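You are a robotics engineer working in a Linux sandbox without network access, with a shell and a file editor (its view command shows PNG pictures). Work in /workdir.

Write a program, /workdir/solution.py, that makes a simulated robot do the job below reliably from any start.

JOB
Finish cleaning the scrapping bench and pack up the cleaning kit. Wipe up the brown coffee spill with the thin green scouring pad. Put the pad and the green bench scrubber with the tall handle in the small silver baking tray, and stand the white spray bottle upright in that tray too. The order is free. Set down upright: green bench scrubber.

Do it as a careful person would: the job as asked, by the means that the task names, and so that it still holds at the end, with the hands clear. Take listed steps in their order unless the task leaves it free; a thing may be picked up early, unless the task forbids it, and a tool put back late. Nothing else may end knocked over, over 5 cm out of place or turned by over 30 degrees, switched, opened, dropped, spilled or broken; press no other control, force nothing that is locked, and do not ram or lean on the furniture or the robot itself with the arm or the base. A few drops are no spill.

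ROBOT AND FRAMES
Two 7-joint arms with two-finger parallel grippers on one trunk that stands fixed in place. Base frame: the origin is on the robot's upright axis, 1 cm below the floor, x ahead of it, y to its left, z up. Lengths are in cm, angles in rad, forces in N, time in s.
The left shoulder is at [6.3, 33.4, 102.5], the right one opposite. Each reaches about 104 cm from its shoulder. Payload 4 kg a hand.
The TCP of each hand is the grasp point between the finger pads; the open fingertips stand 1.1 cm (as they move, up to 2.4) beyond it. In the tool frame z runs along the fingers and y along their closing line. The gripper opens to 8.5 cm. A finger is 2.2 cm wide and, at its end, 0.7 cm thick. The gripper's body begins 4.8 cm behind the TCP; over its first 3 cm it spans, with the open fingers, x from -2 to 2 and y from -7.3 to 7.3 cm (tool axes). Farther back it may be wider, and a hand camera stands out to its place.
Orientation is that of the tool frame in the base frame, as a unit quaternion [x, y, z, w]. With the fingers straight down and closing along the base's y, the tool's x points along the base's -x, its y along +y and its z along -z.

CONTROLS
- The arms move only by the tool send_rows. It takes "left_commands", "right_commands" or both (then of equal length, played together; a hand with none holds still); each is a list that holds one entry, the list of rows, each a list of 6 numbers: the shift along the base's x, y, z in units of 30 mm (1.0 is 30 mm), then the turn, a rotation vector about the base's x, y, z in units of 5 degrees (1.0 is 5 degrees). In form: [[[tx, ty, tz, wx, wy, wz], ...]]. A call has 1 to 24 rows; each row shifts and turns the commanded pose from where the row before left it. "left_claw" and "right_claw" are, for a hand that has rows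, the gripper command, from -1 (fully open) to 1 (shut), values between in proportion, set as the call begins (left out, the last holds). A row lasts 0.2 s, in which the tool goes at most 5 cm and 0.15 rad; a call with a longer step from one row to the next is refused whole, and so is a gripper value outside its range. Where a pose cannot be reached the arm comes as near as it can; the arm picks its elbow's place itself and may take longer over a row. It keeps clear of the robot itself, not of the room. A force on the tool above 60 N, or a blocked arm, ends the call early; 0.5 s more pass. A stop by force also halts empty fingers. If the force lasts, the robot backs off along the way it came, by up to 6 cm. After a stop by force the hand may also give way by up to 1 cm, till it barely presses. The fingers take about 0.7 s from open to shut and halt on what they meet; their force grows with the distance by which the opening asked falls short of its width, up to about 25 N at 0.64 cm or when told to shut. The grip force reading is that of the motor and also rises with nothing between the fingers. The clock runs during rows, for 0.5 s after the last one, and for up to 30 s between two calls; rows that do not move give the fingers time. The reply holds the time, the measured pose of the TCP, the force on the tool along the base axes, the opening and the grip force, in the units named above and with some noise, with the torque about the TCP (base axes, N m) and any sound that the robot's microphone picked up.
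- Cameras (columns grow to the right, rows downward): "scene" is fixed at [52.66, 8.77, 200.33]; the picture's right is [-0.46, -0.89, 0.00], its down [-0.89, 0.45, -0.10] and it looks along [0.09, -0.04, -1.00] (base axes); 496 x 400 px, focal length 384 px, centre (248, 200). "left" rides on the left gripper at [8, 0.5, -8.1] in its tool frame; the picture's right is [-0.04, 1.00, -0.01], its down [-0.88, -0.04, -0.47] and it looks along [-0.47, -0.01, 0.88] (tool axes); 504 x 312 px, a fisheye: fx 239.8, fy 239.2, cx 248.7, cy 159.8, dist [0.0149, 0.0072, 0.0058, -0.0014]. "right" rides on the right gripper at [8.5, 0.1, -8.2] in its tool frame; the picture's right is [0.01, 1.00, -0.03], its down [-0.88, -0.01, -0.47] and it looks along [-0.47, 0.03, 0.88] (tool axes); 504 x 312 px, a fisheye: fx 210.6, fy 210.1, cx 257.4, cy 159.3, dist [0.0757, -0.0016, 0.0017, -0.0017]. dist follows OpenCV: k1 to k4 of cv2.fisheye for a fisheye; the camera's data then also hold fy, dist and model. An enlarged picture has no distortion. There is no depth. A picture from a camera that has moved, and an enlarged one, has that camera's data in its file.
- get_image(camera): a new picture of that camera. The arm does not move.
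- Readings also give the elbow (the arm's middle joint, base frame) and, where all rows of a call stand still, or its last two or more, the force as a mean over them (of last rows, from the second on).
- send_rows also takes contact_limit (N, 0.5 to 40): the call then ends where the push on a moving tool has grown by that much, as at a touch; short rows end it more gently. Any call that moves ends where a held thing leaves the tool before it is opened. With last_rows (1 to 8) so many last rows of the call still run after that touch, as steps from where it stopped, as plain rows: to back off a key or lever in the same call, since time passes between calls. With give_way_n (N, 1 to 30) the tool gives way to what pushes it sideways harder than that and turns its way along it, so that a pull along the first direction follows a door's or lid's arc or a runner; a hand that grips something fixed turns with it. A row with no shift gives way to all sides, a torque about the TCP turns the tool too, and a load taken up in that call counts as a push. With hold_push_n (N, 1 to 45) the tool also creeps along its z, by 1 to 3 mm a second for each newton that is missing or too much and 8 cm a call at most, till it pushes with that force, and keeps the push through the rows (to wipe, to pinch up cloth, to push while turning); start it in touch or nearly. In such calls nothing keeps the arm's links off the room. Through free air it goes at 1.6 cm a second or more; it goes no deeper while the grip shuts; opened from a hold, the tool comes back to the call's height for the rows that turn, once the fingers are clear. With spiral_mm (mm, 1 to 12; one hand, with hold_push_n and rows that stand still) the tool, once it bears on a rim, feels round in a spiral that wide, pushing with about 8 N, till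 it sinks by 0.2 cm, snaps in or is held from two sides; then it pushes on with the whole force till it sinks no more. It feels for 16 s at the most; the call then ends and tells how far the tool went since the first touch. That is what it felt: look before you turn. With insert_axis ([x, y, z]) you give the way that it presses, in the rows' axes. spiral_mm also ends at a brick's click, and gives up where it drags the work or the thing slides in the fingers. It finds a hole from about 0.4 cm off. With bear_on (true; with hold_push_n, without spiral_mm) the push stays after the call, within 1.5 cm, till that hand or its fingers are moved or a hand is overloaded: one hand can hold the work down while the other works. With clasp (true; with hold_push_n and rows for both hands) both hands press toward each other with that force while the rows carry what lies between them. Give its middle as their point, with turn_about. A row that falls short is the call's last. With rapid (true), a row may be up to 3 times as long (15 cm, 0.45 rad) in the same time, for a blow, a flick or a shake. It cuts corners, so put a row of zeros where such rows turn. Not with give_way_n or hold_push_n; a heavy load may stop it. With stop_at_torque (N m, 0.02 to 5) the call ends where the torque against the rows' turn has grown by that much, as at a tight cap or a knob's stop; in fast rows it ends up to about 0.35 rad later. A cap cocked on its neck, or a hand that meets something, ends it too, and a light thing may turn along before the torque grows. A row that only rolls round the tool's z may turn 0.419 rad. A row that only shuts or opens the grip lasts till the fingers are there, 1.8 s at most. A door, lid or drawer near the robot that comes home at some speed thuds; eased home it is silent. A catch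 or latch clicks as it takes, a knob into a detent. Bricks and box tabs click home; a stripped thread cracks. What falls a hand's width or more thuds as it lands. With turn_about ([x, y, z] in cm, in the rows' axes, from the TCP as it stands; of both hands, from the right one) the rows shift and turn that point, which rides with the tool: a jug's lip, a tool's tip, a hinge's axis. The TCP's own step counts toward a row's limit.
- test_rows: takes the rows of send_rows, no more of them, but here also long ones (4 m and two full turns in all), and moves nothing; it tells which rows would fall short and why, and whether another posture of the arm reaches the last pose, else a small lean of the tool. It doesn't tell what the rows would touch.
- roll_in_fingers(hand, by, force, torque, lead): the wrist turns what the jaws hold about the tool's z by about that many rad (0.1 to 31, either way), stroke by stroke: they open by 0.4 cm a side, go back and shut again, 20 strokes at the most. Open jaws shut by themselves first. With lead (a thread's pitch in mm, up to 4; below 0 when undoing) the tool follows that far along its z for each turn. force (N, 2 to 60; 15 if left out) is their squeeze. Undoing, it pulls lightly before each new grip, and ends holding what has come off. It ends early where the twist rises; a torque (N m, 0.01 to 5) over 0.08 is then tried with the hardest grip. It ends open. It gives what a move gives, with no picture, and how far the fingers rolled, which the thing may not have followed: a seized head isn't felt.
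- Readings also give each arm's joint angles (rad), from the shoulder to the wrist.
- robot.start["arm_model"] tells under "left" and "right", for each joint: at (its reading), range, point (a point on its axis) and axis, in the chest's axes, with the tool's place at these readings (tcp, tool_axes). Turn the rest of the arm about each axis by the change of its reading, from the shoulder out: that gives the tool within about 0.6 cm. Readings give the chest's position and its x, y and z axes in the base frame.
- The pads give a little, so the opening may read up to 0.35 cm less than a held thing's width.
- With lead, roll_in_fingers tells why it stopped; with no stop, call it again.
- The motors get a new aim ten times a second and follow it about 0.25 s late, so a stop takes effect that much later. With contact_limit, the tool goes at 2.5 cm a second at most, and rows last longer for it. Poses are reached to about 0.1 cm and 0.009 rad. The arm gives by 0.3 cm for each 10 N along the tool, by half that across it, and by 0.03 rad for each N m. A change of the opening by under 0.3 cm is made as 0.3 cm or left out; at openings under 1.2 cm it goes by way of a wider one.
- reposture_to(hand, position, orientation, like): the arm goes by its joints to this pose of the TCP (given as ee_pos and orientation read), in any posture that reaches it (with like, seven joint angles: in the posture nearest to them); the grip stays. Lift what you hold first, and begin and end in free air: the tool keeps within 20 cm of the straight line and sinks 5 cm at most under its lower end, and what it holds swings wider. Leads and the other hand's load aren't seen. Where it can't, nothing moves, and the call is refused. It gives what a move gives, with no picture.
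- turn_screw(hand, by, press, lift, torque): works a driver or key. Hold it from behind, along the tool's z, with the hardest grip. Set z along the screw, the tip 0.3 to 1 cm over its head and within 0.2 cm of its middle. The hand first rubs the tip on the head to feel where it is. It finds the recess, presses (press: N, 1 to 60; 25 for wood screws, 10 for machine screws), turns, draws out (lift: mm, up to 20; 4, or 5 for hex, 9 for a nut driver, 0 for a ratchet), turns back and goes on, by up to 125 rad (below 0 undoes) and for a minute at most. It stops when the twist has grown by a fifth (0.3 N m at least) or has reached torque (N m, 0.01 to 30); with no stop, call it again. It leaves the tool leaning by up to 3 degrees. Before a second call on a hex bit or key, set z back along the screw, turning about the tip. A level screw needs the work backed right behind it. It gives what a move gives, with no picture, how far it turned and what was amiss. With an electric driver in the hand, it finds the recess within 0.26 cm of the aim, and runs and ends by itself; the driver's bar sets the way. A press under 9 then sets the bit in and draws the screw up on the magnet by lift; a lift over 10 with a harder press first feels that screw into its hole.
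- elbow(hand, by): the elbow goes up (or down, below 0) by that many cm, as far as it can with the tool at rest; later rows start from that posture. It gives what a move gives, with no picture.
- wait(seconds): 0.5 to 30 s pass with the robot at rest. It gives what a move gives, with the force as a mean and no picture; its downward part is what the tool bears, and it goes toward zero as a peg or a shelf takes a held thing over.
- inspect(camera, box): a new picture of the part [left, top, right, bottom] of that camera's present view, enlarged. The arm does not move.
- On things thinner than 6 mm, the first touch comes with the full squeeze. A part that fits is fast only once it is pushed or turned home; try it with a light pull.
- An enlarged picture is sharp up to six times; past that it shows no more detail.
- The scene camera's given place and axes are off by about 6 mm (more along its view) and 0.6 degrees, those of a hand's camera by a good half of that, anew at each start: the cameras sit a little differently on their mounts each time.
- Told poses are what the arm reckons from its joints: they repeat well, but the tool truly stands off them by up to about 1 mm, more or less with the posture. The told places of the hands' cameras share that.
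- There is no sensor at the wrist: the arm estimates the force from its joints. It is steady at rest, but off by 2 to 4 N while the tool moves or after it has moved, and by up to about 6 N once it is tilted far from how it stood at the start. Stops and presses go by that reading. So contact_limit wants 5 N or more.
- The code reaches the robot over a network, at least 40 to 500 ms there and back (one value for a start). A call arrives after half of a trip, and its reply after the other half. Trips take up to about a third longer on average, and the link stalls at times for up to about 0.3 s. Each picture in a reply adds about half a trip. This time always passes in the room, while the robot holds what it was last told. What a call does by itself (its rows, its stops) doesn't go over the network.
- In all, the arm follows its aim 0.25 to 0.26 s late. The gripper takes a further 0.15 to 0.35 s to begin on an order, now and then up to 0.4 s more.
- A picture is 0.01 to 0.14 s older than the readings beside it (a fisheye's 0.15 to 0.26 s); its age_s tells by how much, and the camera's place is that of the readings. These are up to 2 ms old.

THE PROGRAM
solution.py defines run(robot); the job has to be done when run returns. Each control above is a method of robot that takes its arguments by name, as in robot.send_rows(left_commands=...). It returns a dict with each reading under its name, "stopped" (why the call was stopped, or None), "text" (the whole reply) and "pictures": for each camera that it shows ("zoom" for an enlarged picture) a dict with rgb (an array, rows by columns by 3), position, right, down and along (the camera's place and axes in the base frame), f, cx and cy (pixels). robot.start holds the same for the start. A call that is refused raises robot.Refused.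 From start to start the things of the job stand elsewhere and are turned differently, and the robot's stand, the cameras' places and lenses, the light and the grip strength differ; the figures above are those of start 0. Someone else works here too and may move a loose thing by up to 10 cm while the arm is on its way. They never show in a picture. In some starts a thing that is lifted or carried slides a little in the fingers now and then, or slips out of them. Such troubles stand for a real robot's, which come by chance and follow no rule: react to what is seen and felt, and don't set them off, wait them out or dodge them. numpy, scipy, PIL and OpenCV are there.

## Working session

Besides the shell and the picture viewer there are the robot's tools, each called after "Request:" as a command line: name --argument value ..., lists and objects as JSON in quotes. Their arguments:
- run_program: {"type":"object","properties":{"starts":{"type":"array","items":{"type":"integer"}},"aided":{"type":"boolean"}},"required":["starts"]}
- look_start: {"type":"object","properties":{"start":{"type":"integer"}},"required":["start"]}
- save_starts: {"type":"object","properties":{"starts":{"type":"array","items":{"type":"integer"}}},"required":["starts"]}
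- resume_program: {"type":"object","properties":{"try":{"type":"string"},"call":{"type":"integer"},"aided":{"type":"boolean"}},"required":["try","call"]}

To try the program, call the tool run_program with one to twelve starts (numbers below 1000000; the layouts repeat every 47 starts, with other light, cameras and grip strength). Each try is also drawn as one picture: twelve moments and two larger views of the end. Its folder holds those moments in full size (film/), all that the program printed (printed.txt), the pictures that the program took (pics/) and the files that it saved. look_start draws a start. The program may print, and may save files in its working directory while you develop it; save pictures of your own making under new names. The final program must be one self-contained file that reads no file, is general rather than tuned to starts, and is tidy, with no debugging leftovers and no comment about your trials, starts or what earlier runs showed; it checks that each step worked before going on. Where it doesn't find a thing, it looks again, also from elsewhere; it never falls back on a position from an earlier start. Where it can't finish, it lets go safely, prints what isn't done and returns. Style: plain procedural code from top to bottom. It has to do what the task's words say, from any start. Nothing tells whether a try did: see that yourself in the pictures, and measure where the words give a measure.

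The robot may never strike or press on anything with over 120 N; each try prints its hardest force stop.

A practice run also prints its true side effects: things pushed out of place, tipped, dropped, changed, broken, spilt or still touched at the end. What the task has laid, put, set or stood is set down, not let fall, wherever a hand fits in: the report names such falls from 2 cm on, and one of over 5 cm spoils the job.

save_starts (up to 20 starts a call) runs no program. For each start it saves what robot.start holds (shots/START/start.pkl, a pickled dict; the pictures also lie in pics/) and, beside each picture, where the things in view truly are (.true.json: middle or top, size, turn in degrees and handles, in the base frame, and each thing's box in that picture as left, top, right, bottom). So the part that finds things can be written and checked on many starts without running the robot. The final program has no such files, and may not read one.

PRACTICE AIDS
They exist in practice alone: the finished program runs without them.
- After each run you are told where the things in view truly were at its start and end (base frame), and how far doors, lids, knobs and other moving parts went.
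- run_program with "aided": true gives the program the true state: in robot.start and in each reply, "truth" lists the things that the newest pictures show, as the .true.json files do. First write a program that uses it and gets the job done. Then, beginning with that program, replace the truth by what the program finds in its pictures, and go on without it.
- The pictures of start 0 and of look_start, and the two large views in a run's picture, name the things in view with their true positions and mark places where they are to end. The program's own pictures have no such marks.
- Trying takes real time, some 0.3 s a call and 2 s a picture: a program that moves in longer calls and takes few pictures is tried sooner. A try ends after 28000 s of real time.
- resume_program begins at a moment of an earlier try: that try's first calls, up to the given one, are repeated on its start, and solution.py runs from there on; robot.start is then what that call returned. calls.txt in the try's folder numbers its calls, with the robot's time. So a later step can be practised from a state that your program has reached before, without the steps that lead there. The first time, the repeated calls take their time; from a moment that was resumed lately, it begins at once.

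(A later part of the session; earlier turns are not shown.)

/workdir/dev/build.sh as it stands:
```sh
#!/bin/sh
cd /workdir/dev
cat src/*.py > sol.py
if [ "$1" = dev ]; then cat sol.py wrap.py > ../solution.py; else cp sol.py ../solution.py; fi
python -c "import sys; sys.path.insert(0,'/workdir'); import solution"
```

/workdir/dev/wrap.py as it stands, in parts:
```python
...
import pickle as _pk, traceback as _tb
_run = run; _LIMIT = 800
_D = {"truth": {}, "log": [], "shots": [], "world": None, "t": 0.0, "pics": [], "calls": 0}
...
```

View /tmp/v.png

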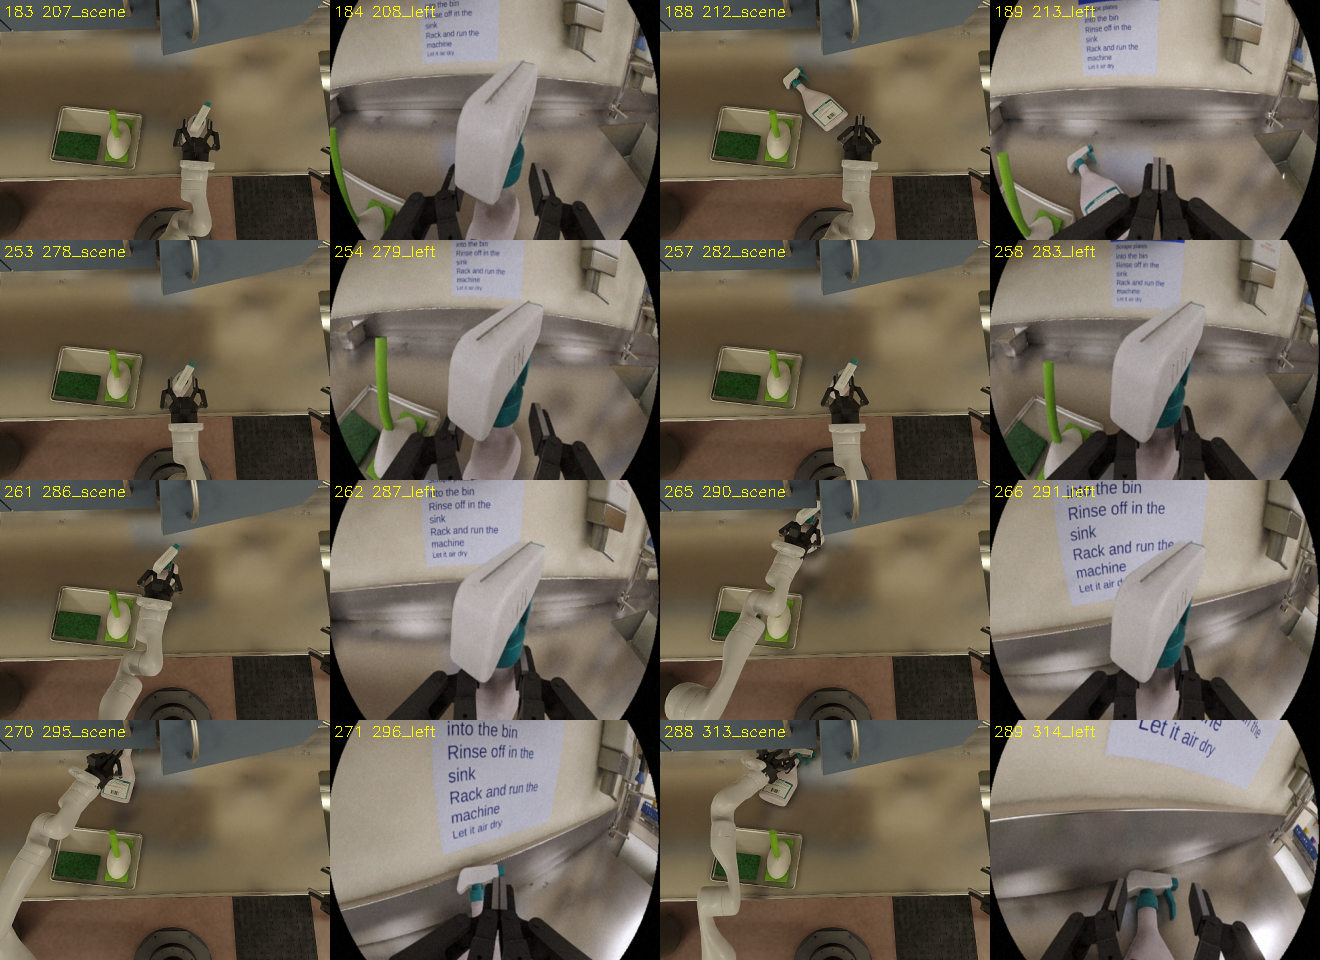

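```bash
cd /workdir/dev; cp ../solution.py final_037.py; cp -r src src_bak_037; ./build.sh dev; sed -n 1814,1973p sol.py
```

```text
def off_rim(world):
    """The shift that takes the pad off the tray's rim, to the side where its middle is; None if it is not on it."""
    pad, tray = world["poses"]["pad"], world["poses"]["tray"]
    middle, gaps = offsets_from(tray, spot_of(pad)), wall_gaps(world, "pad", spot_of(pad))
    if over_tray(world, pad):
        axis, gap, side = gaps.argmin(), gaps.min(), -1
    else:
        axis, side = np.argmax(np.abs(middle) - TRAY_ROOM), 1
        gap = foot_gap("pad", spot_of(pad), "tray", spot_of(tray))
    if gap > (1.0 if lean(pad) > LEVEL else -0.8):
        return None
    return (2.5 - gap) * side * np.sign(middle[axis]) * tray[:3, axis]


def plan_nudge(world, goal, height):
    """How two fingertips, so high over the bench, best push the pad toward a goal spot by its edge; or None."""
    spot, plans = spot_of(world["poses"]["pad"]), []
    pad, goal = on_bench(world, [spot, (*goal[:2], spot[2] + wrap(goal[2] - spot[2], 180))], height)
    toward = 90 * np.round(bearing(offsets_from(pad, spot_of(goal))) / 90)
    pitch, roll = combinations((90, 78, 66, 56), (0, 180))
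    tools = (frame(-extent("pad", np.zeros(3), toward) * heading(toward), aim(toward + 180, pitch))
             @ frame((1.1, 0, -fingertip(CLEAR_WIDTH)), turn("z", roll[:, None])))
    behind = shifted(pad, -(1.0 + height / 2) * heading(spot[2] + toward))
    paths = np.array([shifted(behind, HOVER * UP), behind, pad, *between(pad, goal, 2)]) @ tools[:, None]
    for hand in HANDS:
        joints, costs = stance(world, hand, paths[:, 0], CLEAR_WIDTH)
        spared = ["pad", "bench"] + ["tray"] * (height > TRAY_HEIGHT)
        costs += along(world, hand, joints, paths, CLEAR_WIDTH, spared)[1].max(1) + (90 - pitch) / 10
        plans += [{"cost": costs[best] + apart(pad, goal), "hand": hand, "joints": joints[best], "path": paths[best]}
                  for best in cheapest(costs, 1)]
    return best_plan(plans)


def nudge_pad(robot, world, goals, height):
    """Push the pad toward one of the goal spots by its edge: pressing on it would drag the light tray along."""
    plan, before = best_plan([plan_nudge(world, goal, height) for goal in goals]), world["poses"]["pad"]
    if plan is None:
        set_aside(robot, world, sorted(TALL, key=lambda name: length((world["poses"][name] - before)[:3, 3])))
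        return
    set_jaws(robot, world, plan["hand"], CLEAR_WIDTH)
    reach_out(robot, world, plan["hand"], plan["joints"])
    require(look(robot, world, "pad", FEET), "the pad is out of sight")
    require(length((world["poses"]["pad"] - before)[:2, 3]) < 2, "the pad has moved")
    for tool in plan["path"][1:]:
        if not move(robot, world, plan["hand"], tool, step=0.5, contact_limit=7):
            break
    move(robot, world, plan["hand"], shifted(tool_now(world, plan["hand"]), HOVER * UP), step=1.0)


def pack_pad(robot, world):
    """Bring the pad on toward a place in the tray that leaves room for the other things."""
    pad, shift, (poses, costs) = world["poses"]["pad"], off_rim(world), tray_places(world, "pad")
    if shift is not None:
        nudge_pad(robot, world, [spot_of(pad) + shift], TRAY_HEIGHT + 0.35)
    elif over_tray(world, pad) or not len(poses):
        nudge_pad(robot, world, spot_of(poses)[costs < costs.min(initial=BLOCKED) + 25], TRAY_FLOOR + 0.3)
    else:
        slide_pad(robot, world, edge_places, 0.8)
        pinch_pad(robot, world)
        lay_pad(robot, world)

# ---------------------------------------------------------------- the job

def first_world(start):
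    """What is known before anything has been looked for."""
    scene = start["pictures"]["scene"]
    camera, axis = np.array(scene["position"]), np.array(scene["along"])
    middle = camera + axis * (USUAL_BENCH_HEIGHT - camera[2]) / axis[2]
    return {"readings": start, "arms": {hand: read_arm(start, hand) for hand in HANDS},
            "lookouts": {hand: np.array(start[hand + "_joint angles"]) for hand in HANDS},
            "working": "right", "pressing": None, "load": {}, "troubles": 0, "models": build_models(),
            "greys": {}, "setup": np.append(np.zeros(18), USUAL_BENCH_HEIGHT), "doubt": np.diag(SETUP_SPREAD ** 2),
            "scene camera": camera, "middle": middle + 8 * (UP + heading(bearing(middle))),
            "poses": {"robot": frame()}, "spill": None}


def note_stretch(world):
    """Note the stretch of the bench's edge along which its top is known to be in use for this job."""
    bench = world["poses"]["bench"]
    if "marks" not in world:
        world["marks"] = np.array([spot_of(world["poses"][name]) for name in FEET]
                                  + [world["spill"].mean(0) + side * bench[:3, 1] for side in (-22, 22)])
    sideways = offsets_from(bench, world["marks"])[:, 1]
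    world["stretch"] = sideways.min(), sideways.max()


def step_away(robot, world):
    """Take a hand that has lost its load away from it; the bottle may still hang or lean on the fingers."""
    hand, name = world["load"]["hand"], world["load"]["name"]
    world["readings"] = robot.wait(seconds=SETTLING_TIME)
    look(robot, world, name)
    set_upright(robot, world)
    if at_fingers(world):
        let_go(robot, world)
        return
    world["load"], directions = {}, np.vstack([UP, heading(np.arange(0, 360, 45))])
    ways = shifted(tool_now(world, hand), np.arange(1, 9)[:, None] * directions[:, None])
    costs = along(world, hand, np.tile(joints_now(world, hand), (len(ways), 1)), ways, opening(world, hand))[1]
    follow(robot, world, hand, ways[costs.sum(1).argmin()], contact_limit=12)


def free_hands(robot, world):
    """After a trouble, put down what a hand still holds."""
    load = world["load"]
    load["troubles"] = load.get("troubles", 0) + 1
    if not holding(world):
        step_away(robot, world)
    elif load["troubles"] > 2:
        move(robot, world, load["hand"], shifted(tool_now(world, load["hand"]), -30 * UP), step=0.5, contact_limit=7)
        let_go(robot, world)
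    elif load["name"] == "pad":
        lay_pad(robot, world)
    else:
        places = tray_places if load["troubles"] == 1 and packed(world, "pad") else bench_places
        set_down(robot, world, {"name": load["name"], "places": places, "place": world["poses"][load["name"]]})


def left_to_do(world):
    undone = ["spill"] if len(world["spill"]) else []
    return undone + [name for name in ("pad", *TALL) if not packed(world, name)]


def next_step(robot, world, undone):
    fallen = [name for name in TALL if lean(world["poses"][name]) > FALLEN]
    if fallen:
        stand_up(robot, world, fallen)
    elif "spill" in undone:
        wipe_spill(robot, world)
    elif "pad" in undone or not all(len(tray_places(world, name)[0]) for name in undone):
        pack_pad(robot, world)
    else:
        pack_tall(robot, world, undone)


def run(robot):
    world = first_world(robot.start)
    undone, failed_surveys = ["spill", "pad", *TALL], 0
    for attempt in range(ROUNDS):
        try:
            if world["load"]:
                free_hands(robot, world)
            stand_back(robot, world, LOOKOUT_SIDE if attempt < 2 else None)
            missing = survey(robot, world)
            failed_surveys = failed_surveys + 1 if missing else 0
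            require(not missing, "not found: " + ", ".join(missing))
            note_stretch(world)
            undone = left_to_do(world)
            if not undone or attempt >= ROUNDS - 4:
                break
            next_step(robot, world, undone)
            world["troubles"] = 0
        except (RuntimeError, ValueError, robot.Refused) as trouble:
            print("Trouble:", trouble)
            world["troubles"] += 1
            if failed_surveys > 1:
                break
    for name in undone:
        print("Not done:", "the spill is not wiped up" if name == "spill" else f"the {name} is not packed in the tray")
    if not undone:
        print("Done: the spill is wiped up and the kit stands in the tray.")
```

Request:
resume_program --try "038_start4702" --call 277 --aided true

```text
start 4702: the program ran to its end; ended at 668 s after 68 calls; force stops 0; side effects: sanitiser spray tipped; picture: runs/039_start4702/film.png
truly, at the start (base frame, cm): scouring pad middle [80.4, 4.0, 92.1], turned -27.0 degrees; baking tray middle [62.3, 27.5, 92.6], turned 82.0 degrees; bench scrubber middle [92.8, 32.4, 101.8], turned 111.0 degrees; sanitiser bottle middle [89.2, -22.2, 105.1], turned 157.0 degrees
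truly, at the end (base frame, cm): scouring pad middle [59.1, 34.4, 92.5], turned 82.0 degrees; baking tray middle [62.3, 27.5, 92.6], turned 82.0 degrees; bench scrubber middle [61.1, 19.7, 102.2], turned 173.0 degrees; sanitiser bottle middle [97.1, 17.3, 100.0], turned 72.0 degrees
584 Trouble: not found: bottle, spill
668 Trouble: not found: bottle, spill
668 Not done: the spill is not wiped up
668 Not done: the pad is not packed in the tray
668 Not done: the bottle is not packed in the tray
668 Not done: the scrubber is not packed in the tray
t 668 cpu 26
```

```bash
cd /workdir/dev; for f in again.py rr.py res.py drop.py slips.py mock.py mk.sh f.sh; do echo "=== $f"; head -c 2200 $f; echo; done
```

```text
=== again.py


_LIMIT = 1100
_n = {"out": [], "rounds": 0}
def wipe_spill(robot, world):
    world["spill"] = world["spill"][:0]
_left, _next, _bench = left_to_do, next_step, bench_places
def left_to_do(world):
    u = _left(world)
    if not u and _n["rounds"] < 2 and _D["t"] < 700:
        _n["rounds"] += 1; _n["out"] = list(TALL)
    return u or (["bottle"] if _n["out"] else [])
def next_step(robot, world, undone):
    _n["out"] = [n for n in _n["out"] if packed(world, n)]
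    if not _n["out"] or any(lean(world["poses"][n]) > FALLEN for n in TALL): return _next(robot, world, undone)
    def bench_places(world, name):
        p, c = _bench(world, name); return p, c + RANDOM.uniform(0, 30, len(c)) * (not world["load"])
    plan = next(filter(None, (plan_carry(world, n, bench_places(world, n)) for n in _n["out"])))
    carry(robot, world, {**plan, "places": bench_places})

=== rr.py
"""Helpers to replay perception on a run's logged views."""
import pickle,glob,cv2,numpy as np
open('/workdir/dev/sol.py','w').write(''.join(open(f).read() for f in sorted(glob.glob('/workdir/dev/src/*.py'))))
import sol as S
from sol import *
from mont import mont
np.set_printoptions(suppress=True,precision=2,linewidth=200)
MODELS=build_models()
def shots(run): return pickle.load(open(glob.glob(f'/workdir/runs/{run}/shots.pkl')[0],'rb'))
def pics(sh): return [(c,{**p,'rgb':cv2.imdecode(p['rgb'],1)}) for c,p in sh['pics']]
def restore(sh):
    w=pickle.loads(pickle.dumps(sh['world'])); w['models']=MODELS
    return w,[make_view(w,c,p) for c,p in pics(sh)]
def show(shs,out='/tmp/v.png',h=312):
    rows=[np.hstack([cv2.resize(p['rgb'][:,:,::-1],(int(p['rgb'].shape[1]*h/p['rgb'].shape[0]),h)) for c,p in pics(sh)]) for sh in shs]
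    W=max(r.shape[1] for r in rows); cv2.imwrite(out,np.vstack([np.pad(r,((0,0),(0,W-r.shape[1]),(0,0))) for r in rows]))
import util as U
def overlay(w,views,name,pose,colour='white',size=260):
    out=[]
    for v in views:
        eye=eye_of(v,w['setup']); p={**v['lens'],'position':eye[:3,3],'right':eye[:3,0],'down':eye[:3,1],'along':eye[:3,2]}
        pts,nrm,miss,sharp=outline_misses(w,name,pose,v,eye,.4); uv=U.project(p,placed(pose,MODELS[name]['points'])); c=np.clip((uv.min(0)+uv.max(0))/2,0,500); r=min(np.ptp(uv,axis=0).max()*.65,170); k=size/2/r
        M=np.array([[k,0,size/2-k*(c[0]-.5)],[0,k,size/2-k*(c[1]-.5)]]); a=cv2.warpAffine(p['rgb'][:,:,::-1],M,(size,size),flags=cv2.INTER_CUBIC); b=cv2.cvtColor((cv2.warpAffine(v['maps'][colour].astype(np.float32),M,(size,size)).clip(0,1)*255).astype(np.uint8),cv2.COLOR_GRAY2BGR)
        ag=sharp/(1+(miss/.24)**2)
        for q,g in zip(U.project(p,pts) if len(pts) else [],ag): cv2.circle(b,tuple(int(x) for x in (q-c)*k+size/2),1,(0,int(255*g),int(255*(1-g))),-1)
        cv2.putText(b,'%.2f %d'%(ag.sum()/max(len(ag),1),len(ag)),(3,14),0,.5,(0,255,255)); out+=[a,b]
    return np.hstack(out+[out[0]*0]*(6-len(out)))
def survey_world(i):
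    d,s,T=U.survey(i); keep=S.build_model; S.build_model=lambda p:None; w=first_world(s); S.build_model=keep; w['models']=MODELS; w['readings']=d['readings']

=== res.py


def first_world(start):
    sh = _pk.load(open("/workdir/runs/021_start67/shots.pkl", "rb"))
    w = sh[16]["world"]; w["models"] = build_models()
    w["load"] = {"hand": "left", "name": "bottle", "grip": np.linalg.inv(w["poses"]["bottle"]) @ tool_now(w, "left")}
    w["readings"] = start; _D["world"] = w
    return w
_LIMIT = 1000

=== drop.py

_LIMIT = 900
_drops = {}
def _g(world): return _drops.setdefault("g", np.random.default_rng(int(abs(world["scene camera"][0]) * 977)))
def wipe_spill(robot, world):
    world["spill"] = world["spill"][:0]
    _drops["tall"] = TALL[int(_g(world).integers(2))]
_lay, _set = lay_pad, set_down
def lay_pad(robot, world):
    if "pad" in _drops: return _lay(robot, world)
    _drops["pad"] = 1; g = _g(world); load = world["load"]; h = load["hand"]
    plan = plan_laying(world, h, load["roll"], tray_places(world, "pad")); travel(robot, world, h, plan["joints"])
    T = tool_now(world, h); out = np.sign(offsets_from(world["poses"]["tray"], spot_of(plan["pose"])))
    inward = g.uniform() < 0.4; P = T @ np.linalg.inv(load["grip"]); C = frame(P[:3, 3])
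    for _ in range(50):
        k = g.integers(2); goal = C @ frame(rotation=turn("z", g.uniform(-25, 25))) @ np.linalg.inv(C) @ T
        goal = shifted(goal, (world["poses"]["tray"] - plan["pose"])[:3, 3] * (1, 1, 0) if inward else world["poses"]["tray"][:3, k] * out[k] * g.uniform(3, 11) + 1.5 * UP)
        if offsets_from(world["poses"]["bench"], spot_of(goal @ np.linalg.inv(load["grip"])))[0] > 10: break
    move(robot, world, h, goal); set_jaws(robot, world, h, 4); move(robot, world, h, backed(goal, 5)); set_jaws(robot, world, h, 0)
    raise RuntimeError("test drop pad")
def set_down(robot, world, plan):
    load = world["load"]; h, name = load["hand"], load["name"]
    if name in _drops or name != _drops["tall"]: return _set(robot, world, plan)
    _drops[name] = 1; g = _g(world); st = plan["stops"]
    path = np.concatenate([*map(steps, st[:-1], st[1:])]); n = max(len(path) - int(g.uniform(2, 6 if name == "scrubber" else 14)), 5)
    follow(robot, world, h, path[:n - 4]); follow(robot, world, h, path[n - 4:n], 7.0 if name == "scrubber" else 5.5)
    move(robot, world, h, shifted(tool_now(world, h), 8 * way_out(name, tool_now(world, h)) - 2 * UP)); set_jaws(robot, world, h, 0)
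    raise RuntimeError("test drop " + name)

=== slips.py
import sys,glob,re,numpy as np
for f in sorted(glob.glob(f'/workdir/runs/{sys.argv[1]}_*/log.txt')):
    last=None; out=[]
    for l in open(f):
        m=re.search(r'w([\d.]+) .*in\[(.*?)\] z(\S+) tilt(\S+)',l)
        if 'send' in l or 'repo' in l:
            if not m: last=None; continue
            p=np.array(m[2].split(),float)
            if last is not None and np.linalg.norm(p-last)>.45: out.append(f"{l.split()[0]}:w{m[1]} {(p-last).round(1)} tilt{m[4]}")
            last=p
    print(f.split('/')[3],'; '.join(out[:8]))

=== mock.py
"""Kinematic stand-in for the robot with true poses in place of the cameras."""
import sys,glob,time,pickle,traceback
open('/workdir/dev/sol.py','w').write(''.join(open(f).read() for f in sorted(glob.glob('/workdir/dev/src/*.py'))))
import sol as S, util as U, numpy as np
from sol import *
np.set_printoptions(suppress=True,precision=1,linewidth=200)
MODELS=build_models(); S.build_model=lambda p:next(MODELS[n] for n in PARTS if PARTS[n] is p)
HANDLE_HOLD=HANDLE_TOP-5.2*HANDLE_AXIS
def layout(i):
    try: L=pickle.load(open('layouts.pkl','rb'))
    except Exception: L={}
    if i not in L:
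        s,T=U.shot(i); w=first_world(s); w['setup'][18]=z=T['tray']['foot_top_z'][0]
        for n in FEET: T[n].setdefault('foot_top_z',[z,0]); w['poses'][n]=on_bench(w,spot_of(U.truepose(T,n)))
        v=[make_view(w,c,s['pictures'][c]) for c in CAMERAS]; locate_bench(w,v); sp=find_spill(w,v[:1])
        if sp is None or len(sp)<20: sp=find_spill(w,v)
        L[i]=(w['poses'],sp,z); pickle.dump(L,open('layouts.pkl','wb'))
    return L[i]
class Robot:
    class Refused(Exception): pass
    def __init__(s,i,jit=0):
        s.start,_=U.shot(i); s.r={k:v for k,v in s.start.items() if k!='pictures'}; s.r['stopped']=None
        P,s.spill,s.z=layout(i); s.P=dict(P); s.arms={h:read_arm(s.start,h) for h in HANDS}; s.held=None; s.log=[]; s.pics=0; s.worst={}
        if jit:
            g=np.random.default_rng(jit*100+i)
            for n in PARTS:
                for _ in range(99):
                    sp=spot_of(s.P[n])+g.uniform(3,10)*heading(g.uniform(0,360))+g.uniform(-180,180)*UP; d=offsets_from(P['bench'],sp)[0]
                    if min(foot_gap(n,sp,o,spot_of(s.P[o])) for o in FEET if o!=n)>2 and 10<d<58-extent(n,sp,spot_of(P['bench'])[2]) and length((s.spill-sp)[:,:2]).min()>10 and min(length((sp-a['shoulder'])[:2]) for a in s.arms.values())<97:
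                        s.P[n]=frame([*sp[:2],s.z],turn('z',sp[2])); break
    def put(s,h,q):
        old=frame(s.r[h+'_ee_pos'],Rotation.from_quat(s.r[h+'_orientation']).as_matrix()); T=chain(s.arms[h],q)[2]; w=min(s.r[h+'_width'],8.5)
        s.r.update({h+'_joint angles':q,h+'_ee_pos':T[:3,3],h+'_orientation':Rotation.from_matrix(
=== mk.sh
#!/bin/bash
# mk.sh "list of starts" "jitters"
cd /workdir/dev
OMP_NUM_THREADS=1 timeout 560 python mock.py "list($1)[::2]" "${2:-[0]}" > m_a.txt 2>&1 &
sleep 1
OMP_NUM_THREADS=1 timeout 560 python mock.py "list($1)[1::2]" "${2:-[0]}" > m_b.txt 2>&1
wait; cat m_a.txt m_b.txt | cut -c1-230

=== f.sh
#!/bin/bash
./lg.sh $1 $2 $3 | grep -v '^  File\|^    [~^a-z]\|^Trace\|^      \|^Keyb' | sed 's/force on the tool change[d]*//; s/{right_claw.*}\|{left_claw.*}/J/' | cut -c1-${4:-112}
```

```bash
cd /workdir/dev; cat src/20_arms.py src/25_calls.py src/30_room.py; sed -n '/^def lookout/,$p' src/40_travel.py
```

```text
# ---------------------------------------------------------------- arm kinematics

def read_arm(start, hand):
    """The joints of one arm, in the base frame."""
    model = start["arm_model"][hand]
    chest = frame(start["chest position"], Rotation.from_matrix(np.transpose(start["chest axes"])).as_matrix())
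    axes = np.array(model["axis"]) @ chest[:3, :3].T
    arm = {"at": np.array(model["at"]), "range": np.array(model["range"]), "torque": SHOULDER_TORQUE,
           "points": placed(chest, model["point"]), "axes": axes / length(axes)[:, None],
           "tool": chest @ frame(model["tcp"], Rotation.from_matrix(np.transpose(model["tool_axes"])).as_matrix())}
    points, axes, tool = chain(arm, np.zeros(7))
    arm.update(shoulder=points[1], signs=np.sign(axes.sum(1)), straight=tool[:3, :3],
               bones=np.diff([points[1, 2], points[3, 2], points[5, 2], tool[2, 3]]))
    return arm


def chain(arm, joints):
    """Joint places, joint axes and tool pose for each set of joint angles."""
    rotation = np.broadcast_to(np.eye(3), joints.shape[:-1] + (3, 3))
    shift = np.zeros(joints.shape[:-1] + (3,))
    points, axes = [], []
    for index, (point, axis) in enumerate(zip(arm["points"], arm["axes"])):
        points.append(rotation @ point + shift)
        axes.append(rotation @ axis)
        angle = (joints[..., index] - arm["at"][index])[..., None, None]
        cross = np.cross(np.eye(3), axis)
        rotation = rotation @ (np.eye(3) + np.sin(angle) * cross + (1 - np.cos(angle)) * (cross @ cross))
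        shift = points[-1] - rotation @ point
    return np.stack(points, -2), np.stack(axes, -2), frame(shift, rotation) @ arm["tool"]


def settle(arm, joints, goal, rounds):
    """The least joint motion toward the goal poses, and the miss that remains."""
    for count in range(rounds + 1):
        points, axes, tool = chain(arm, joints)
        twist = np.cross(tool[..., :3, :3], goal[..., :3, :3], axis=-2).sum(-1) / 2
        error = np.concatenate([(goal[..., :3, 3] - tool[..., :3, 3]) / 100, twist], -1)
        if count == rounds:
            return joints, 100 * length(error)
        effect = np.concatenate([np.cross(axes, tool[..., None, :3, 3] - points) / 100, axes], -1)
        square = np.swapaxes(effect, -1, -2) @ effect + 2e-5 * np.eye(6)
        step = (effect @ np.linalg.solve(square, error[..., None]))[..., 0]
        joints = joints + step / np.maximum(1.0, np.abs(step).max(-1, keepdims=True) / 0.5)


def slack(arm, joints, miss):
    """How far the joints are from their ends; below zero where the pose is out of reach."""
    room = np.minimum(joints - arm["range"][:, 0], arm["range"][:, 1] - joints)
    room[..., 3] = np.minimum(room[..., 3], joints[..., 3] - LEAST_ELBOW_BEND)
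    room[..., ::2] -= ROLL_JOINT_RESERVE
    return np.where(miss < 0.3, room.min(-1), -1.0)


def spare_torque(arm, joints, weight):
    """How many N m the shoulder's motor has left with this weight in the hand."""
    points, axes, tool = chain(arm, joints)
    levers = np.stack([points[..., 3, :], points[..., 5, :], tool[..., :3, 3]], -1) - arm["shoulder"][:, None]
    moment = np.cross(levers @ (ARM_WEIGHTS + (0, 0, weight)), UP) / 100
    return arm["torque"] - np.abs((moment * axes[..., 1, :]).sum(-1))


def posture(arm, goals, swivel=0.0):
    """Joint angles and slack for a stack of poses, the elbow swivelled from its highest place."""
    upper, fore, hand = arm["bones"]
    reach = goals[:, :3, 3] - hand * goals[:, :3, 2] - arm["shoulder"]
    span = length(reach)
    bend = np.arccos(np.clip((span ** 2 - upper ** 2 - fore ** 2) / (2 * upper * fore), -0.95, 0.99))
    tilt = np.arccos(reach[:, 2] / span) - np.arctan2(fore * np.sin(bend), upper + fore * np.cos(bend))
    shoulder = (Rotation.from_rotvec(reach * (np.radians(swivel) / span)[:, None])
                * Rotation.from_euler("ZY", np.column_stack([np.radians(bearing(reach)), tilt])))
    forearm = (shoulder * Rotation.from_rotvec(bend[:, None] * [0, 1, 0])).as_matrix()
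    wrist = np.swapaxes(forearm, 1, 2) @ goals[:, :3, :3] @ arm["straight"].T
    triples = []
    for m in (shoulder.as_matrix(), wrist):
        one, other = (np.column_stack([np.arctan2(sign * m[:, 1, 2], sign * m[:, 0, 2]),
                                       sign * np.arccos(np.clip(m[:, 2, 2], -1, 1)),
                                       np.arctan2(sign * m[:, 2, 1], -sign * m[:, 2, 0])]) for sign in (1, -1))
        triples.append(np.where((length(one) < length(other))[:, None], one, other))
    joints, miss = settle(arm, np.column_stack([triples[0], bend, triples[1]]) * arm["signs"], goals, 5)
    return joints, slack(arm, joints, miss)


def track(arm, joints, paths):
    """The joint angles that rows along each path lead to, and their slack."""
    trail, slacks = [], []
    for index in range(paths.shape[1]):
        joints, miss = settle(arm, joints, paths[:, index], 3)
        trail.append(joints)
        slacks.append(slack(arm, joints, miss))
    return np.stack(trail, 1), np.stack(slacks, 1)


# ---------------------------------------------------------------- readings and straight moves

def tool_now(world, hand):
    readings = world["readings"]
    return frame(readings[hand + "_ee_pos"], Rotation.from_quat(readings[hand + "_orientation"]).as_matrix())


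def joints_now(world, hand):
    return np.array(world["readings"][hand + "_joint angles"])


def opening(world, hand):
    return float(np.clip(world["readings"][hand + "_width"], 0.0, OPEN))


def require(condition, trouble):
    if not condition:
        raise RuntimeError(trouble)


def follow(robot, world, hand, path, width=None, **options):
    """Send one row for each pose of the path; tells whether all of them ran."""
    poses = np.concatenate([[tool_now(world, hand)], path])
    rows = np.hstack([np.diff(poses[:, :3, 3], axis=0) / 3, np.degrees(turn_between(poses[:-1], poses[1:])) / 5])
    if width is not None:
        options[hand + "_claw"] = float(1 - 2 * width / OPEN)
    for first in range(0, len(rows), 24):
        world["readings"] = robot.send_rows(**{hand + "_commands": [rows[first:first + 24].tolist()]}, **options)
        if world["readings"]["stopped"]:
            return False
    return True


def steps(first, second, step=2.0):
    """The poses of the rows that lead straight from one pose to another, so many cm a row."""
    rows = max(length(second[:3, 3] - first[:3, 3]) / step, length(turn_between(first, second)) / 0.08, 1)
    return between(first, second, int(np.ceil(rows)))


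def move(robot, world, hand, goal, step=2.0, **options):
    """Go straight to a pose; tells whether nothing stopped the hand."""
    return follow(robot, world, hand, steps(tool_now(world, hand), goal, step), **options)


def set_jaws(robot, world, hand, width):
    if abs(opening(world, hand) - width) > 0.25:
        follow(robot, world, hand, [tool_now(world, hand)], width)
    return opening(world, hand)


# ---------------------------------------------------------------- keeping clear

def fingertip(width):
    """How far the fingertips stand beyond the TCP at an opening."""
    return np.sqrt(5.7 ** 2 - (width / 2 - 0.47) ** 2) - 3.25


def balls(arm, joints, width):
    """Centres and radii of the balls that wrap an arm and its hand."""
    points, _, tool = chain(arm, joints)
    shoulder, elbow, wrist = (points[..., None, index, :] for index in (1, 3, 5))
    tip = fingertip(width)
    finger = np.array([(0, width / 2 + 0.7, tip - 1.0, 1.25), (0, width / 2 + 0.7, tip - 2.8, 1.3),
                       (0, width / 2 + 1.7, tip - 4.4, 1.8), (0, 4.7 + width / 15, -6.0 - width / 6, 1.9)])
    hand = np.vstack([HAND_BALLS, finger, finger * (1, -1, 1, 1)])
    centres = [shoulder + UPPER_ARM_BALLS[:, :1] * (elbow - shoulder), elbow + FOREARM_BALLS[:, :1] * (wrist - elbow),
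               placed(tool, hand[:, :3])]
    return np.concatenate(centres, -2), np.concatenate([UPPER_ARM_BALLS[:, 1], FOREARM_BALLS[:, 1], hand[:, 3]])


def balls_now(world, hand):
    return balls(world["arms"][hand], joints_now(world, hand), opening(world, hand))


def unease(gap, wanted):
    """A cost that grows as a gap falls short of the wanted one and is prohibitive at a touch."""
    return 10 * np.maximum(1 - gap / wanted, 0) ** 3 + np.where(gap < 0.25, BLOCKED * (1.25 - gap), 0)


def box_gaps(world, name, points):
    """For each of the boxes of a thing or a piece of furniture, how far outside of it the points are."""
    inverse = np.linalg.inv(world["poses"][name]).astype(np.float32)
    local = inverse[:3, :3] @ points.reshape(-1, 3).T.astype(np.float32) + inverse[:3, 3:]
    gaps = []
    for low, high in np.array(BOXES[name], np.float32)[..., None]:
        outside = np.maximum(low - local, local - high)
        gaps.append(np.sqrt((np.maximum(outside, 0) ** 2).sum(0)) + np.minimum(outside.max(0), 0))
    return np.reshape(gaps, (len(gaps), *points.shape[:-1]))


def crowding(world, hand, centres, radii, spared=(), wanted=5.0):
    """The cost of how near each set of balls comes to the room, the things and the other arm at its lookout."""
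    other, centres, radii = OTHER[hand], np.float32(centres), np.float32(radii)
    others, other_radii = map(np.float32, balls(world["arms"][other], world["lookouts"][other], OPEN))
    flat = centres.reshape(-1, 3).T
    squares = (others ** 2).sum(1)[:, None] - 2 * others @ flat + (flat ** 2).sum(0)
    distance = (np.sqrt(np.abs(squares)) - other_radii[:, None]).min(0).reshape(centres.shape[:-1])
    cost = unease((distance - radii).min(-1) - 3.0, wanted).astype(float)
    for name in sorted(set(world["poses"]) - set(spared)):
        cost += unease((box_gaps(world, name, centres) - radii).min(-1), wanted).sum(0)
    return cost


def strain(least_slack):
    return 10 * np.maximum(1 - least_slack / 0.4, 0) ** 2 + BLOCKED * (least_slack < 0.03)


def stance(world, hand, tools, width, spared=()):
    """The best joint angles for each tool pose, and their cost."""
    arm = world["arms"][hand]
    joints, costs = np.zeros((len(tools), 7)), np.full(len(tools), 2 * BLOCKED)
    todo = length(backed(tools, arm["bones"][2])[:, :3, 3] - arm["shoulder"]) < arm["bones"][:2].sum()
    for swivel in (0, 35, -35):
        todo &= costs > 3
        if todo.any():
            tried, room = posture(arm, tools[todo], swivel)
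            cost = strain(room) + crowding(world, hand, *balls(arm, tried, width), spared) + abs(swivel) / 35
            joints[todo] = np.where((cost < costs[todo])[:, None], tried, joints[todo])
            costs[todo] = np.minimum(cost, costs[todo])
    return joints, costs


def along(world, hand, joints, paths, width, spared=()):
    """The joint angles and the cost at each pose of each path, setting out from the given joint angles."""
    arm = world["arms"][hand]
    trail, room = track(arm, joints, paths)
    return trail, strain(room) + crowding(world, hand, *balls(arm, trail, width), spared)


def cheapest(costs, count):
    """The indices of so many of the lowest costs, without the blocked ones."""
    order = np.argsort(costs)[:count]
    return order[costs[order] < BLOCKED]


def worsening(costs):
    """By how much the costs along each way exceed what they have to be, coming from its two ends."""
    onward, backward = (np.minimum.accumulate(costs[..., ::way], axis=-1)[..., ::way] for way in (1, -1))
    return costs - np.maximum(onward, backward)


def improve(cost_of, guesses, spread, rounds, keep):
    """Random search: the best few guesses are varied less and less. Gives guesses and costs, best first."""
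    costs = cost_of(guesses)
    for scale in np.geomspace(1.0, 0.1, rounds):
        parents = np.resize(np.argsort(costs)[:keep], len(guesses))
        guesses, costs = guesses[parents], costs[parents]
        varied = guesses + scale * np.asarray(spread) * RANDOM.standard_normal(guesses.shape)
        varied_costs = cost_of(varied)
        better = varied_costs < costs
        guesses[better], costs[better] = varied[better], varied_costs[better]
    order = np.argsort(costs)
    return guesses[order], costs[order]

def lookout(world, hand, target, side):
    """Joint angles near the shoulder, swung out so far to the side, from which the hand's camera sees the target."""
    arm = world["arms"][hand]
    swing, out, height = combinations(np.arange(-60, 131, 10), (22, 29, 36), (22, 28, 34))
    around = bearing(target - arm["shoulder"]) + np.sign(arm["shoulder"][1]) * swing
    wrist = arm["shoulder"] + out[:, None] * heading(around) + height[:, None] * UP
    sight = target - wrist
    rotation = aim(bearing(sight), np.degrees(np.arcsin(-sight[:, 2] / length(sight))) - 10)
    joints, room = posture(arm, frame(wrist + arm["bones"][2] * rotation[:, :, 2], rotation))
    centres, radii = balls(arm, joints, OPEN)
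    watched = target + np.column_stack(combinations((-25, -12, 0, 12), np.arange(-36, 37, 12), -8))
    if "tray" in world["poses"]:
        on_tray = np.column_stack(combinations((-15, -5, 5, 15), (-11, 0, 11), (0, 15)))
        watched = np.vstack([watched, placed(world["poses"]["tray"], on_tray)])
    rays = watched - world["scene camera"]
    off_ray = length(np.cross((centres - world["scene camera"])[:, :, None], rays / length(rays)[:, None]))
    shading = (off_ray < radii[:, None]).any(1).mean(1)
    cost = crowding(world, hand, centres, radii, wanted=10.0) + strain(room) + 12 * shading
    return joints[np.argmin(cost + ((swing - side) / 40) ** 2 - (height + out) / 20)]


def lift_fingers(robot, world):
    """Take the fingertips off the pad, if they are on it."""
    hand, world["pressing"] = world["pressing"], None
    if hand:
        move(robot, world, hand, shifted(tool_now(world, hand), HOVER * UP), step=1.0)


def park(robot, world, hand):
    lift_fingers(robot, world)
    travel(robot, world, hand, world["lookouts"][hand])


def reach_out(robot, world, hand, joints):
    """Bring one arm to work; the other waits at its lookout."""
    park(robot, world, OTHER[hand])
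    world["working"] = hand
    travel(robot, world, hand, joints)


def stand_back(robot, world, side=None):
    """Bring both arms to their lookouts: to new ones, if told how far out to the side."""
    for hand in (world["working"], OTHER[world["working"]]):
        if side is not None:
            world["lookouts"][hand] = lookout(world, hand, world["middle"], side)
        park(robot, world, hand)
        set_jaws(robot, world, hand, max(opening(world, hand), CLEAR_WIDTH))
```

```bash
cd /workdir/dev; cat src/58_look.py; grep -n "^def " src/10_geometry.py src/55_things.py | cut -d: -f3- | tr '\n' ' '; sed -n '/^def fit_freely/,$p' src/55_things.py
```

```text
# ---------------------------------------------------------------- looking

def best_of(fits):
    return max(fits, key=lambda fitted: fitted["evidence"])


def fit_standing(world, name, pose, views):
    return fit(world, name, on_bench(world, spot_of(pose)), views, TRAY_FLOOR * over_tray(world, pose))


def fit_freely(world, name, guesses, views):
    found = best_of([fit(world, name, pose, views, None) for pose in guesses])
    return best_of([found, fit(world, name, found["pose"], views, None)])


def accept(world, name, found, least):
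    """Note a fitted pose if it matches well enough, and tell whether it does."""
    if found["match"] > least:
        world["poses"][name] = found["pose"]
    return found["match"] > least


def clearance(world, name, pose):
    """How high over the bench the lowest point of a thing is."""
    return placed(pose, world["models"][name]["points"])[:, 2].min() - world["setup"][18]


def locate(world, name, views):
    """Find a thing in the views and note its pose; tells whether it was found."""
    if name == "tray":
        return locate_tray(world, views)
    if world["load"].get("name") == name:
        return locate_load(world, views)
    known = world["poses"].get(name)
    if name in TALL and known is not None and lean(known) > FALLEN and locate_lying(world, name, views):
        return True
    found, least = best_of([fit_standing(world, name, pose, views) for pose in likely_poses(world, name, views)]), 0.33
    if known is not None:
        unmoved = fit_standing(world, name, known, views)
        found, least = (unmoved, least) if unmoved["evidence"] + 12 > found["evidence"] else (found, 0.4)
    leaning = fit_freely(world, name, [found["pose"]], views)
    if (lean(leaning["pose"]) > LEVEL and leaning["match"] > found["match"] + 0.05
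            and leaning["evidence"] > found["evidence"] + 15 and clearance(world, name, leaning["pose"]) > -0.7):
        return accept(world, name, leaning, 0.4)
    if found["match"] > 0.48:
        world["setup"], world["doubt"] = found["setup"], found["doubt"] + np.diag(SETUP_DRIFT ** 2)
    return accept(world, name, found, least)


def locate_lying(world, name, views):
    """Find a fallen thing where it was last seen, if possible with the same lean and its lowest point on the bench."""
    known = world["poses"][name]
    rest = known[2, 3] - world["setup"][18] - clearance(world, name, known)
    return (accept(world, name, fit(world, name, known, views, rest), 0.5)
            or accept(world, name, fit_freely(world, name, [known], views), 0.4))


def locate_fallen(world, name, views):
    guesses = np.concatenate([likely_poses(world, name, views, tipping)[:3] for tipping in TIPPINGS])
    return accept(world, name, fit_freely(world, name, guesses, views), 0.42)


def locate_load(world, views):
    """See how the held thing sits in the fingers; tells whether that shows. A hand sees its own pad only edge on."""
    load, name = world["load"], world["load"]["name"]
    tool, held = tool_now(world, load["hand"]), np.linalg.inv(load["grip"])
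    world["poses"][name] = tool @ held
    views = [view for view in views if name in TALL or CAMERAS[view["camera"]] != load["hand"]]
    found = accept(world, name, fit_freely(world, name, [tool @ held], views), 0.5)
    if not found:
        sunk, swung = combinations((0, 2.5, 5) if name in TALL else 0, (-36, -18, 0, 18, 36))
        guesses = shifted(tool @ frame(rotation=turn("y", swung[:, None])) @ held, -sunk[:, None] * UP)
        found = (accept(world, name, fit_freely(world, name, guesses, views), 0.33 if name in TALL else 0.48)
                 or name in TALL and locate_fallen(world, name, views))
    load["grip"] = np.linalg.inv(world["poses"][name]) @ tool
    return found


def look(robot, world, needed, also=(), cameras=CAMERAS):
    """Find the needed thing anew, and the others as far as they show; tells whether the needed one was found."""
    views = take_views(robot, world, cameras)
    found = locate(world, needed, views)
    for name in also:
        if name != needed:
            locate(world, name, views)
    return found


def survey(robot, world):
    """With the arms out of the way, find everything anew; from other lookouts where something is missing."""
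    for side in (None, 40, 0, 110):
        stand_back(robot, world, side)
        views = take_views(robot, world)
        missing = [name for name in PARTS if not locate(world, name, views)]
        missing = [name for name in missing if not (name in world["poses"] and locate_fallen(world, name, views))]
        if len(missing) < len(PARTS):
            locate_bench(world, views)
            missing += [] if locate(world, "tray", views) else ["tray"]
            if world["spill"] is None:
                world["spill"] = find_spill(world, views)
            else:
                brown, shown = brownness(world, views, world["spill"])
                world["spill"] = world["spill"][(brown > 0.12) | ~shown]
            missing += ["spill"] if world["spill"] is None else []
        if not missing:
            break
    if side is not None:
        stand_back(robot, world, LOOKOUT_SIDE)
    return missing

def turn(axes, degrees): def frame(position=(0, 0, 0), rotation=np.eye(3)): def shifted(pose, by): def at_height(pose, height): def backed(tool, distance): def placed(pose, points): def heading(degrees): def bearing(vector): def wrap(degrees, period=360.0): def length(vector): def turn_between(first, second): def apart(first, second): def lean(pose): def between(first, second, steps): def combinations(*choices): def aim(azimuth, pitch, roll=0.0): def spread_out(points, count): def build_model(parts): def build_models(): def outline_misses(world, name, pose, view, eye, span): def fit(world, name, pose, views, rest): def on_bench(world, spots, rest=0.0): def spot_of(pose): def from_above(world, view, image, height): def gathered(fields, offsets): def best_spots(world, scores, yaws, count): def likely_poses(world, name, views, tipping=(0, 0)): 
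```

```bash
cd /workdir/dev; sed -i 's/_LIMIT = 800/_LIMIT = 1100/' wrap.py; ./build.sh dev; cat src/65_slide.py | sed -n '/^def fingers_on_pad/,/^def slide_pad/p'; tail -c 3800 mock.py
```

```text
def fingers_on_pad(pad, tools, width):
    """Where the middle between the fingertips is, and how far the outer one lies inside the pad's rim."""
    tips = placed(tools, [(0, side * (width / 2 + 0.5), fingertip(width)) for side in (-1, 1)])
    tips = tips - np.sign(tools[:, None, 2, :1].round(1)) * 1.1 * tools[:, None, :3, 0]
    return tips.mean(1), (FEET["pad"] - np.abs(offsets_from(pad, tips))).min((1, 2))


def sliding_costs(world, hand, joints, tools, width, route):
    """For fingers that rest on the pad: for how many spots of its route they can stay, and at what mean cost."""
    motions = on_bench(world, route) @ np.linalg.inv(on_bench(world, route[0]))
    costs = along(world, hand, joints, motions @ tools[:, None], width, ["pad", "bench"])[1]
    middles = placed(motions, fingers_on_pad(world["poses"]["pad"], tools, width)[0]).swapaxes(0, 1)
    borne = offsets_from(world["poses"]["bench"], middles)[..., 0] > 1.3
    usable = np.cumprod((costs < 18) & borne, axis=1)
    return usable.sum(1), (costs * usable).sum(1) / np.maximum(usable.sum(1), 1)


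def plan_press(world, route):
    """The best way to put two fingertips on the pad for its route, or None."""
    pad, plans = world["poses"]["pad"], []
    places = np.array([(0, 0), (2.5, 0), (-2.5, 0), (0, 2.2), (0, -2.2)])
    azimuth, pitch, place = combinations(np.arange(0, 360, 15), (33, 40, 50, 62, 75, 90), np.arange(len(places)))
    points = placed(pad, np.column_stack([places[place], np.full(len(place), PAD_THICKNESS)]))
    for hand, width in zip(*combinations(HANDS, (8.0, 4.5))):
        tools = frame(rotation=aim(spot_of(pad)[2] + azimuth, pitch))
        tools = shifted(tools, points - fingers_on_pad(pad, tools, width)[0])
        liking = ((90 - pitch) / 35) ** 2 + 0.7 * length(places[place]) + (8 - width) * (0.3 + np.ptp(route[:, 2]) / 40)
        fitting = np.flatnonzero(fingers_on_pad(pad, tools, width)[1] > 1.6)
        joints, costs = stance(world, hand, shifted(tools[fitting], HOVER * UP), width, ["pad"])
        costs += liking[fitting] + np.abs(joints - joints_now(world, hand)).max(1)
        chosen = cheapest(costs, 100)
        if len(chosen):
            tools = tools[fitting[chosen]]
            lasts, mean = sliding_costs(world, hand, joints[chosen], tools, width, route)
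            totals = costs[chosen] + mean + 10 * (1 - lasts / len(route)) + BLOCKED * (lasts < 2)
            plans += [{"cost": totals[best], "hand": str(hand), "width": width, "joints": joints[chosen[best]],
                       "tool": tools[best], "lasts": lasts[best]} for best in cheapest(totals, 1)]
    return best_plan(plans)


def press_pad(robot, world, plan):
    """Put the fingertips on the pad, if it still lies where the plan had it."""
    hand, before = plan["hand"], world["poses"]["pad"]
    lift_fingers(robot, world)
    set_jaws(robot, world, hand, plan["width"])
    reach_out(robot, world, hand, plan["joints"])
    require(look(robot, world, "pad", FEET), "the pad is out of sight")
    tool = shifted(plan["tool"], (world["poses"]["pad"] - before)[:3, 3])
    if apart(tool, plan["tool"]) < 2 and fingers_on_pad(world["poses"]["pad"], tool[None], plan["width"])[1][0] > 1.2:
        world["pressing"] = hand
        touch_down(robot, world, hand, tool, 6)
        require(look(robot, world, "pad", cameras=("scene", hand)), "the pad is out of sight")


def hold_lasts(world, route):
    """For how many spots of the pad's route the fingers can stay on it as they are."""
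    hand = world["pressing"]
    if hand:
        tools, width = tool_now(world, hand)[None], opening(world, hand)
        if fingers_on_pad(world["poses"]["pad"], tools, width)[1][0] > 1.0:
            return sliding_costs(world, hand, joints_now(world, hand)[None], tools, width, route)[0][0]
    return 0


def drag(robot, world, corners):
    """Slide the pad along the first stretch of a way, less far where it is tight; tells whether a hand has room."""
    route = dense(corners, 3.0)
    if hold_lasts(world, route) < min(len(route), 3):
        plan = plan_press(world, route)
        if plan is None:
            return False
        press_pad(robot, world, plan)
    hand, lasts = world["pressing"], hold_lasts(world, route)
    if lasts < 2 or length((spot_of(world["poses"]["pad"]) - route[0])[:2]) > 2:
        return True
    spots = dense(route[:lasts], SLIDE_STEP)
    poses = on_bench(world, spots[np.cumsum(1 + pad_tightness(world, spots).clip(0, 4) / 4) < STROKE / SLIDE_STEP])
    path, before = poses[1:] @ np.linalg.inv(poses[0]) @ tool_now(world, hand), world["poses"]["pad"]
    follow(robot, world, hand, path)
    world["poses"]["pad"] = expected = poses[-1] @ np.linalg.inv(poses[0]) @ before
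    require(look(robot, world, "pad", cameras=("scene", hand)), "the pad is out of sight")
    if length((world["poses"]["pad"] - expected)[:2, 3]) > 0.3 + 0.3 * length((expected - before)[:2, 3]):
        lift_fingers(robot, world)
    return True


def slide_pad(robot, world, places, tolerance):
alg.inv(T)@s.P[n]); w=ww; g=np.linalg.inv(s.held[2]); s.log.append(f'{n[:3]}:{h[0]}'+('%d'%abs(bearing(g[:3,2])) if n=='bottle' else ''))
            elif s.held and s.held[0]==h:
                n=s.held[1]; s.held=None; sp=spot_of(s.P[n])
                if n=='pad': e=np.sign(-s.P[n][2,0]); sp[:2]=(placed(s.P[n],[(7.5*e,0,0)])[0]-7.5*e*heading(sp[2]))[:2]
                s.P[n]=frame([*sp[:2],s.z+.35*over_tray({'poses':s.P},s.P[n])],turn('z',sp[2]))
            s.r[h+'_width']=w
        for row in np.array(kw[h+'_commands'][0]):
            if length(row[:3])*3>5 or np.radians(length(row[3:])*5)>.15: raise s.Refused('long row')
            T=frame(T[:3,3]+3*row[:3],Rotation.from_rotvec(np.radians(5*row[3:])).as_matrix()@T[:3,:3]); s.r['t']+=.2
            q,miss=settle(s.arms[h],np.array(s.r[h+'_joint angles']),T,3)
            if miss>.3 or (q<s.arms[h]['range'][:,0]).any() or (q>s.arms[h]['range'][:,1]).any(): s.worst['LIMIT']=0
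            s.put(h,q)
            if contact_limit and row[2]<0 and (s.onpad(T,s.r[h+'_width']) if not s.held else s.held[1]!='pad' and s.P[s.held[1]][2,3]<s.z+.35): s.r['stopped']='force'; break
        return s.r
    def wait(s,seconds): return s.r
    def reposture_to(s,hand,position,orientation,like):
        s.r=dict(s.r,stopped=None); q=np.array(s.r[hand+'_joint angles']); d=np.abs(like-q).max(); s.r['t']+=.8+2.9*d
        for j in np.linspace(q,like,int(d*25)+2): s.put(hand,j)
        return s.r
def trial(i,jit=0,verbose=False):
    R=Robot(i,jit); S.RANDOM=np.random.default_rng(0); keep={k:getattr(S,k) for k in ('locate_bench','find_spill','brownness')}
    def tv(robot,world,cameras=CAMERAS): R.pics+=len(cameras); world['setup'][18]=R.z; R.w=world; return []
    def loc(w,n,v):
        if w['load'].get('name')==n: return ll(w,v)
        w['poses'][n]=R.P[n]; return True
    def ll(w,v): l=w['load']; w['poses'][l['name']]=tool_now(w,l['hand'])@np.linalg.inv(l['grip']); return True
    S.take_views=tv; S.locate=loc; S.fit_freely=lambda w,n,g,v:{'pose':R.P[n],'match':1}; S.locate_load=ll; S.locate_bench=lambda w,v:w['poses'].update(bench=R.P['bench']); S.find_spill=lambda w,v:R.spill; S.close_up=lambda *a:[]
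    S.brownness=lambda w,v,c:(np.array([len(R.spill) and length(R.spill-x).min()<.1 for x in c],float),np.ones(len(c),bool))
    S.print=lambda *a:(R.log.append(' '.join(map(str,a))[:4 if a[0][:4]=='Done' else 60]),verbose and traceback.print_exc())
    t=time.process_time()
    try: S.run(R)
    except Exception: traceback.print_exc()
    for k,v in keep.items(): setattr(S,k,v)
    w={'poses':R.P}; gap=min([wall_gaps(w,n,spot_of(R.P[n])).min() for n in PARTS]+[foot_gap(a,spot_of(R.P[a]),b,spot_of(R.P[b])) for a in PARTS for b in PARTS if a<b])
    print(f"{i}/{jit} t{R.r['t']:.0f} cpu{time.process_time()-t:.0f} pics{R.pics} drag{getattr(R,'dragged',0):.0f} gap{gap:.1f}",' '.join(f'{k}{v:.1f}' for k,v in R.worst.items() if v<(2 if k=="slide" else 1.2)),'|',' '.join(R.log[:9]),flush=True)
    return R
if __name__=='__main__':
    for jit in eval(sys.argv[2]) if len(sys.argv)>2 else [0]:
        for i in eval(sys.argv[1]): trial(i,jit,len(sys.argv)>3)
def draw(w,P=None,k=3):
    P=P or w['poses']; im=np.full((int(125*k),int(190*k),3),255,np.uint8); px=lambda p:np.round(np.stack([(75-p[...,1])*k,(120-p[...,0])*k],-1)).astype(np.int32)
    for n in P:
        for lo,hi in BOXES[n]: cv2.polylines(im,[px(placed(P[n],[(lo[0],lo[1],0),(hi[0],lo[1],0),(hi[0],hi[1],0),(lo[0],hi[1],0)]))],True,{'pad':(0,120,0),'scrubber':(0,200,150),'bottle':(200,100,0)}.get(n,(90,90,90)))
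    for h in HANDS:
        for c,r in zip(*balls_now(w,h)): cv2.circle(im,tuple(int(x) for x in px(c)),int(r*k),(200,200,255))
        cv2.circle(im,tuple(int(x) for x in px(w['arms'][h]['shoulder'])),80*k,(0,0,255))
    return im
```

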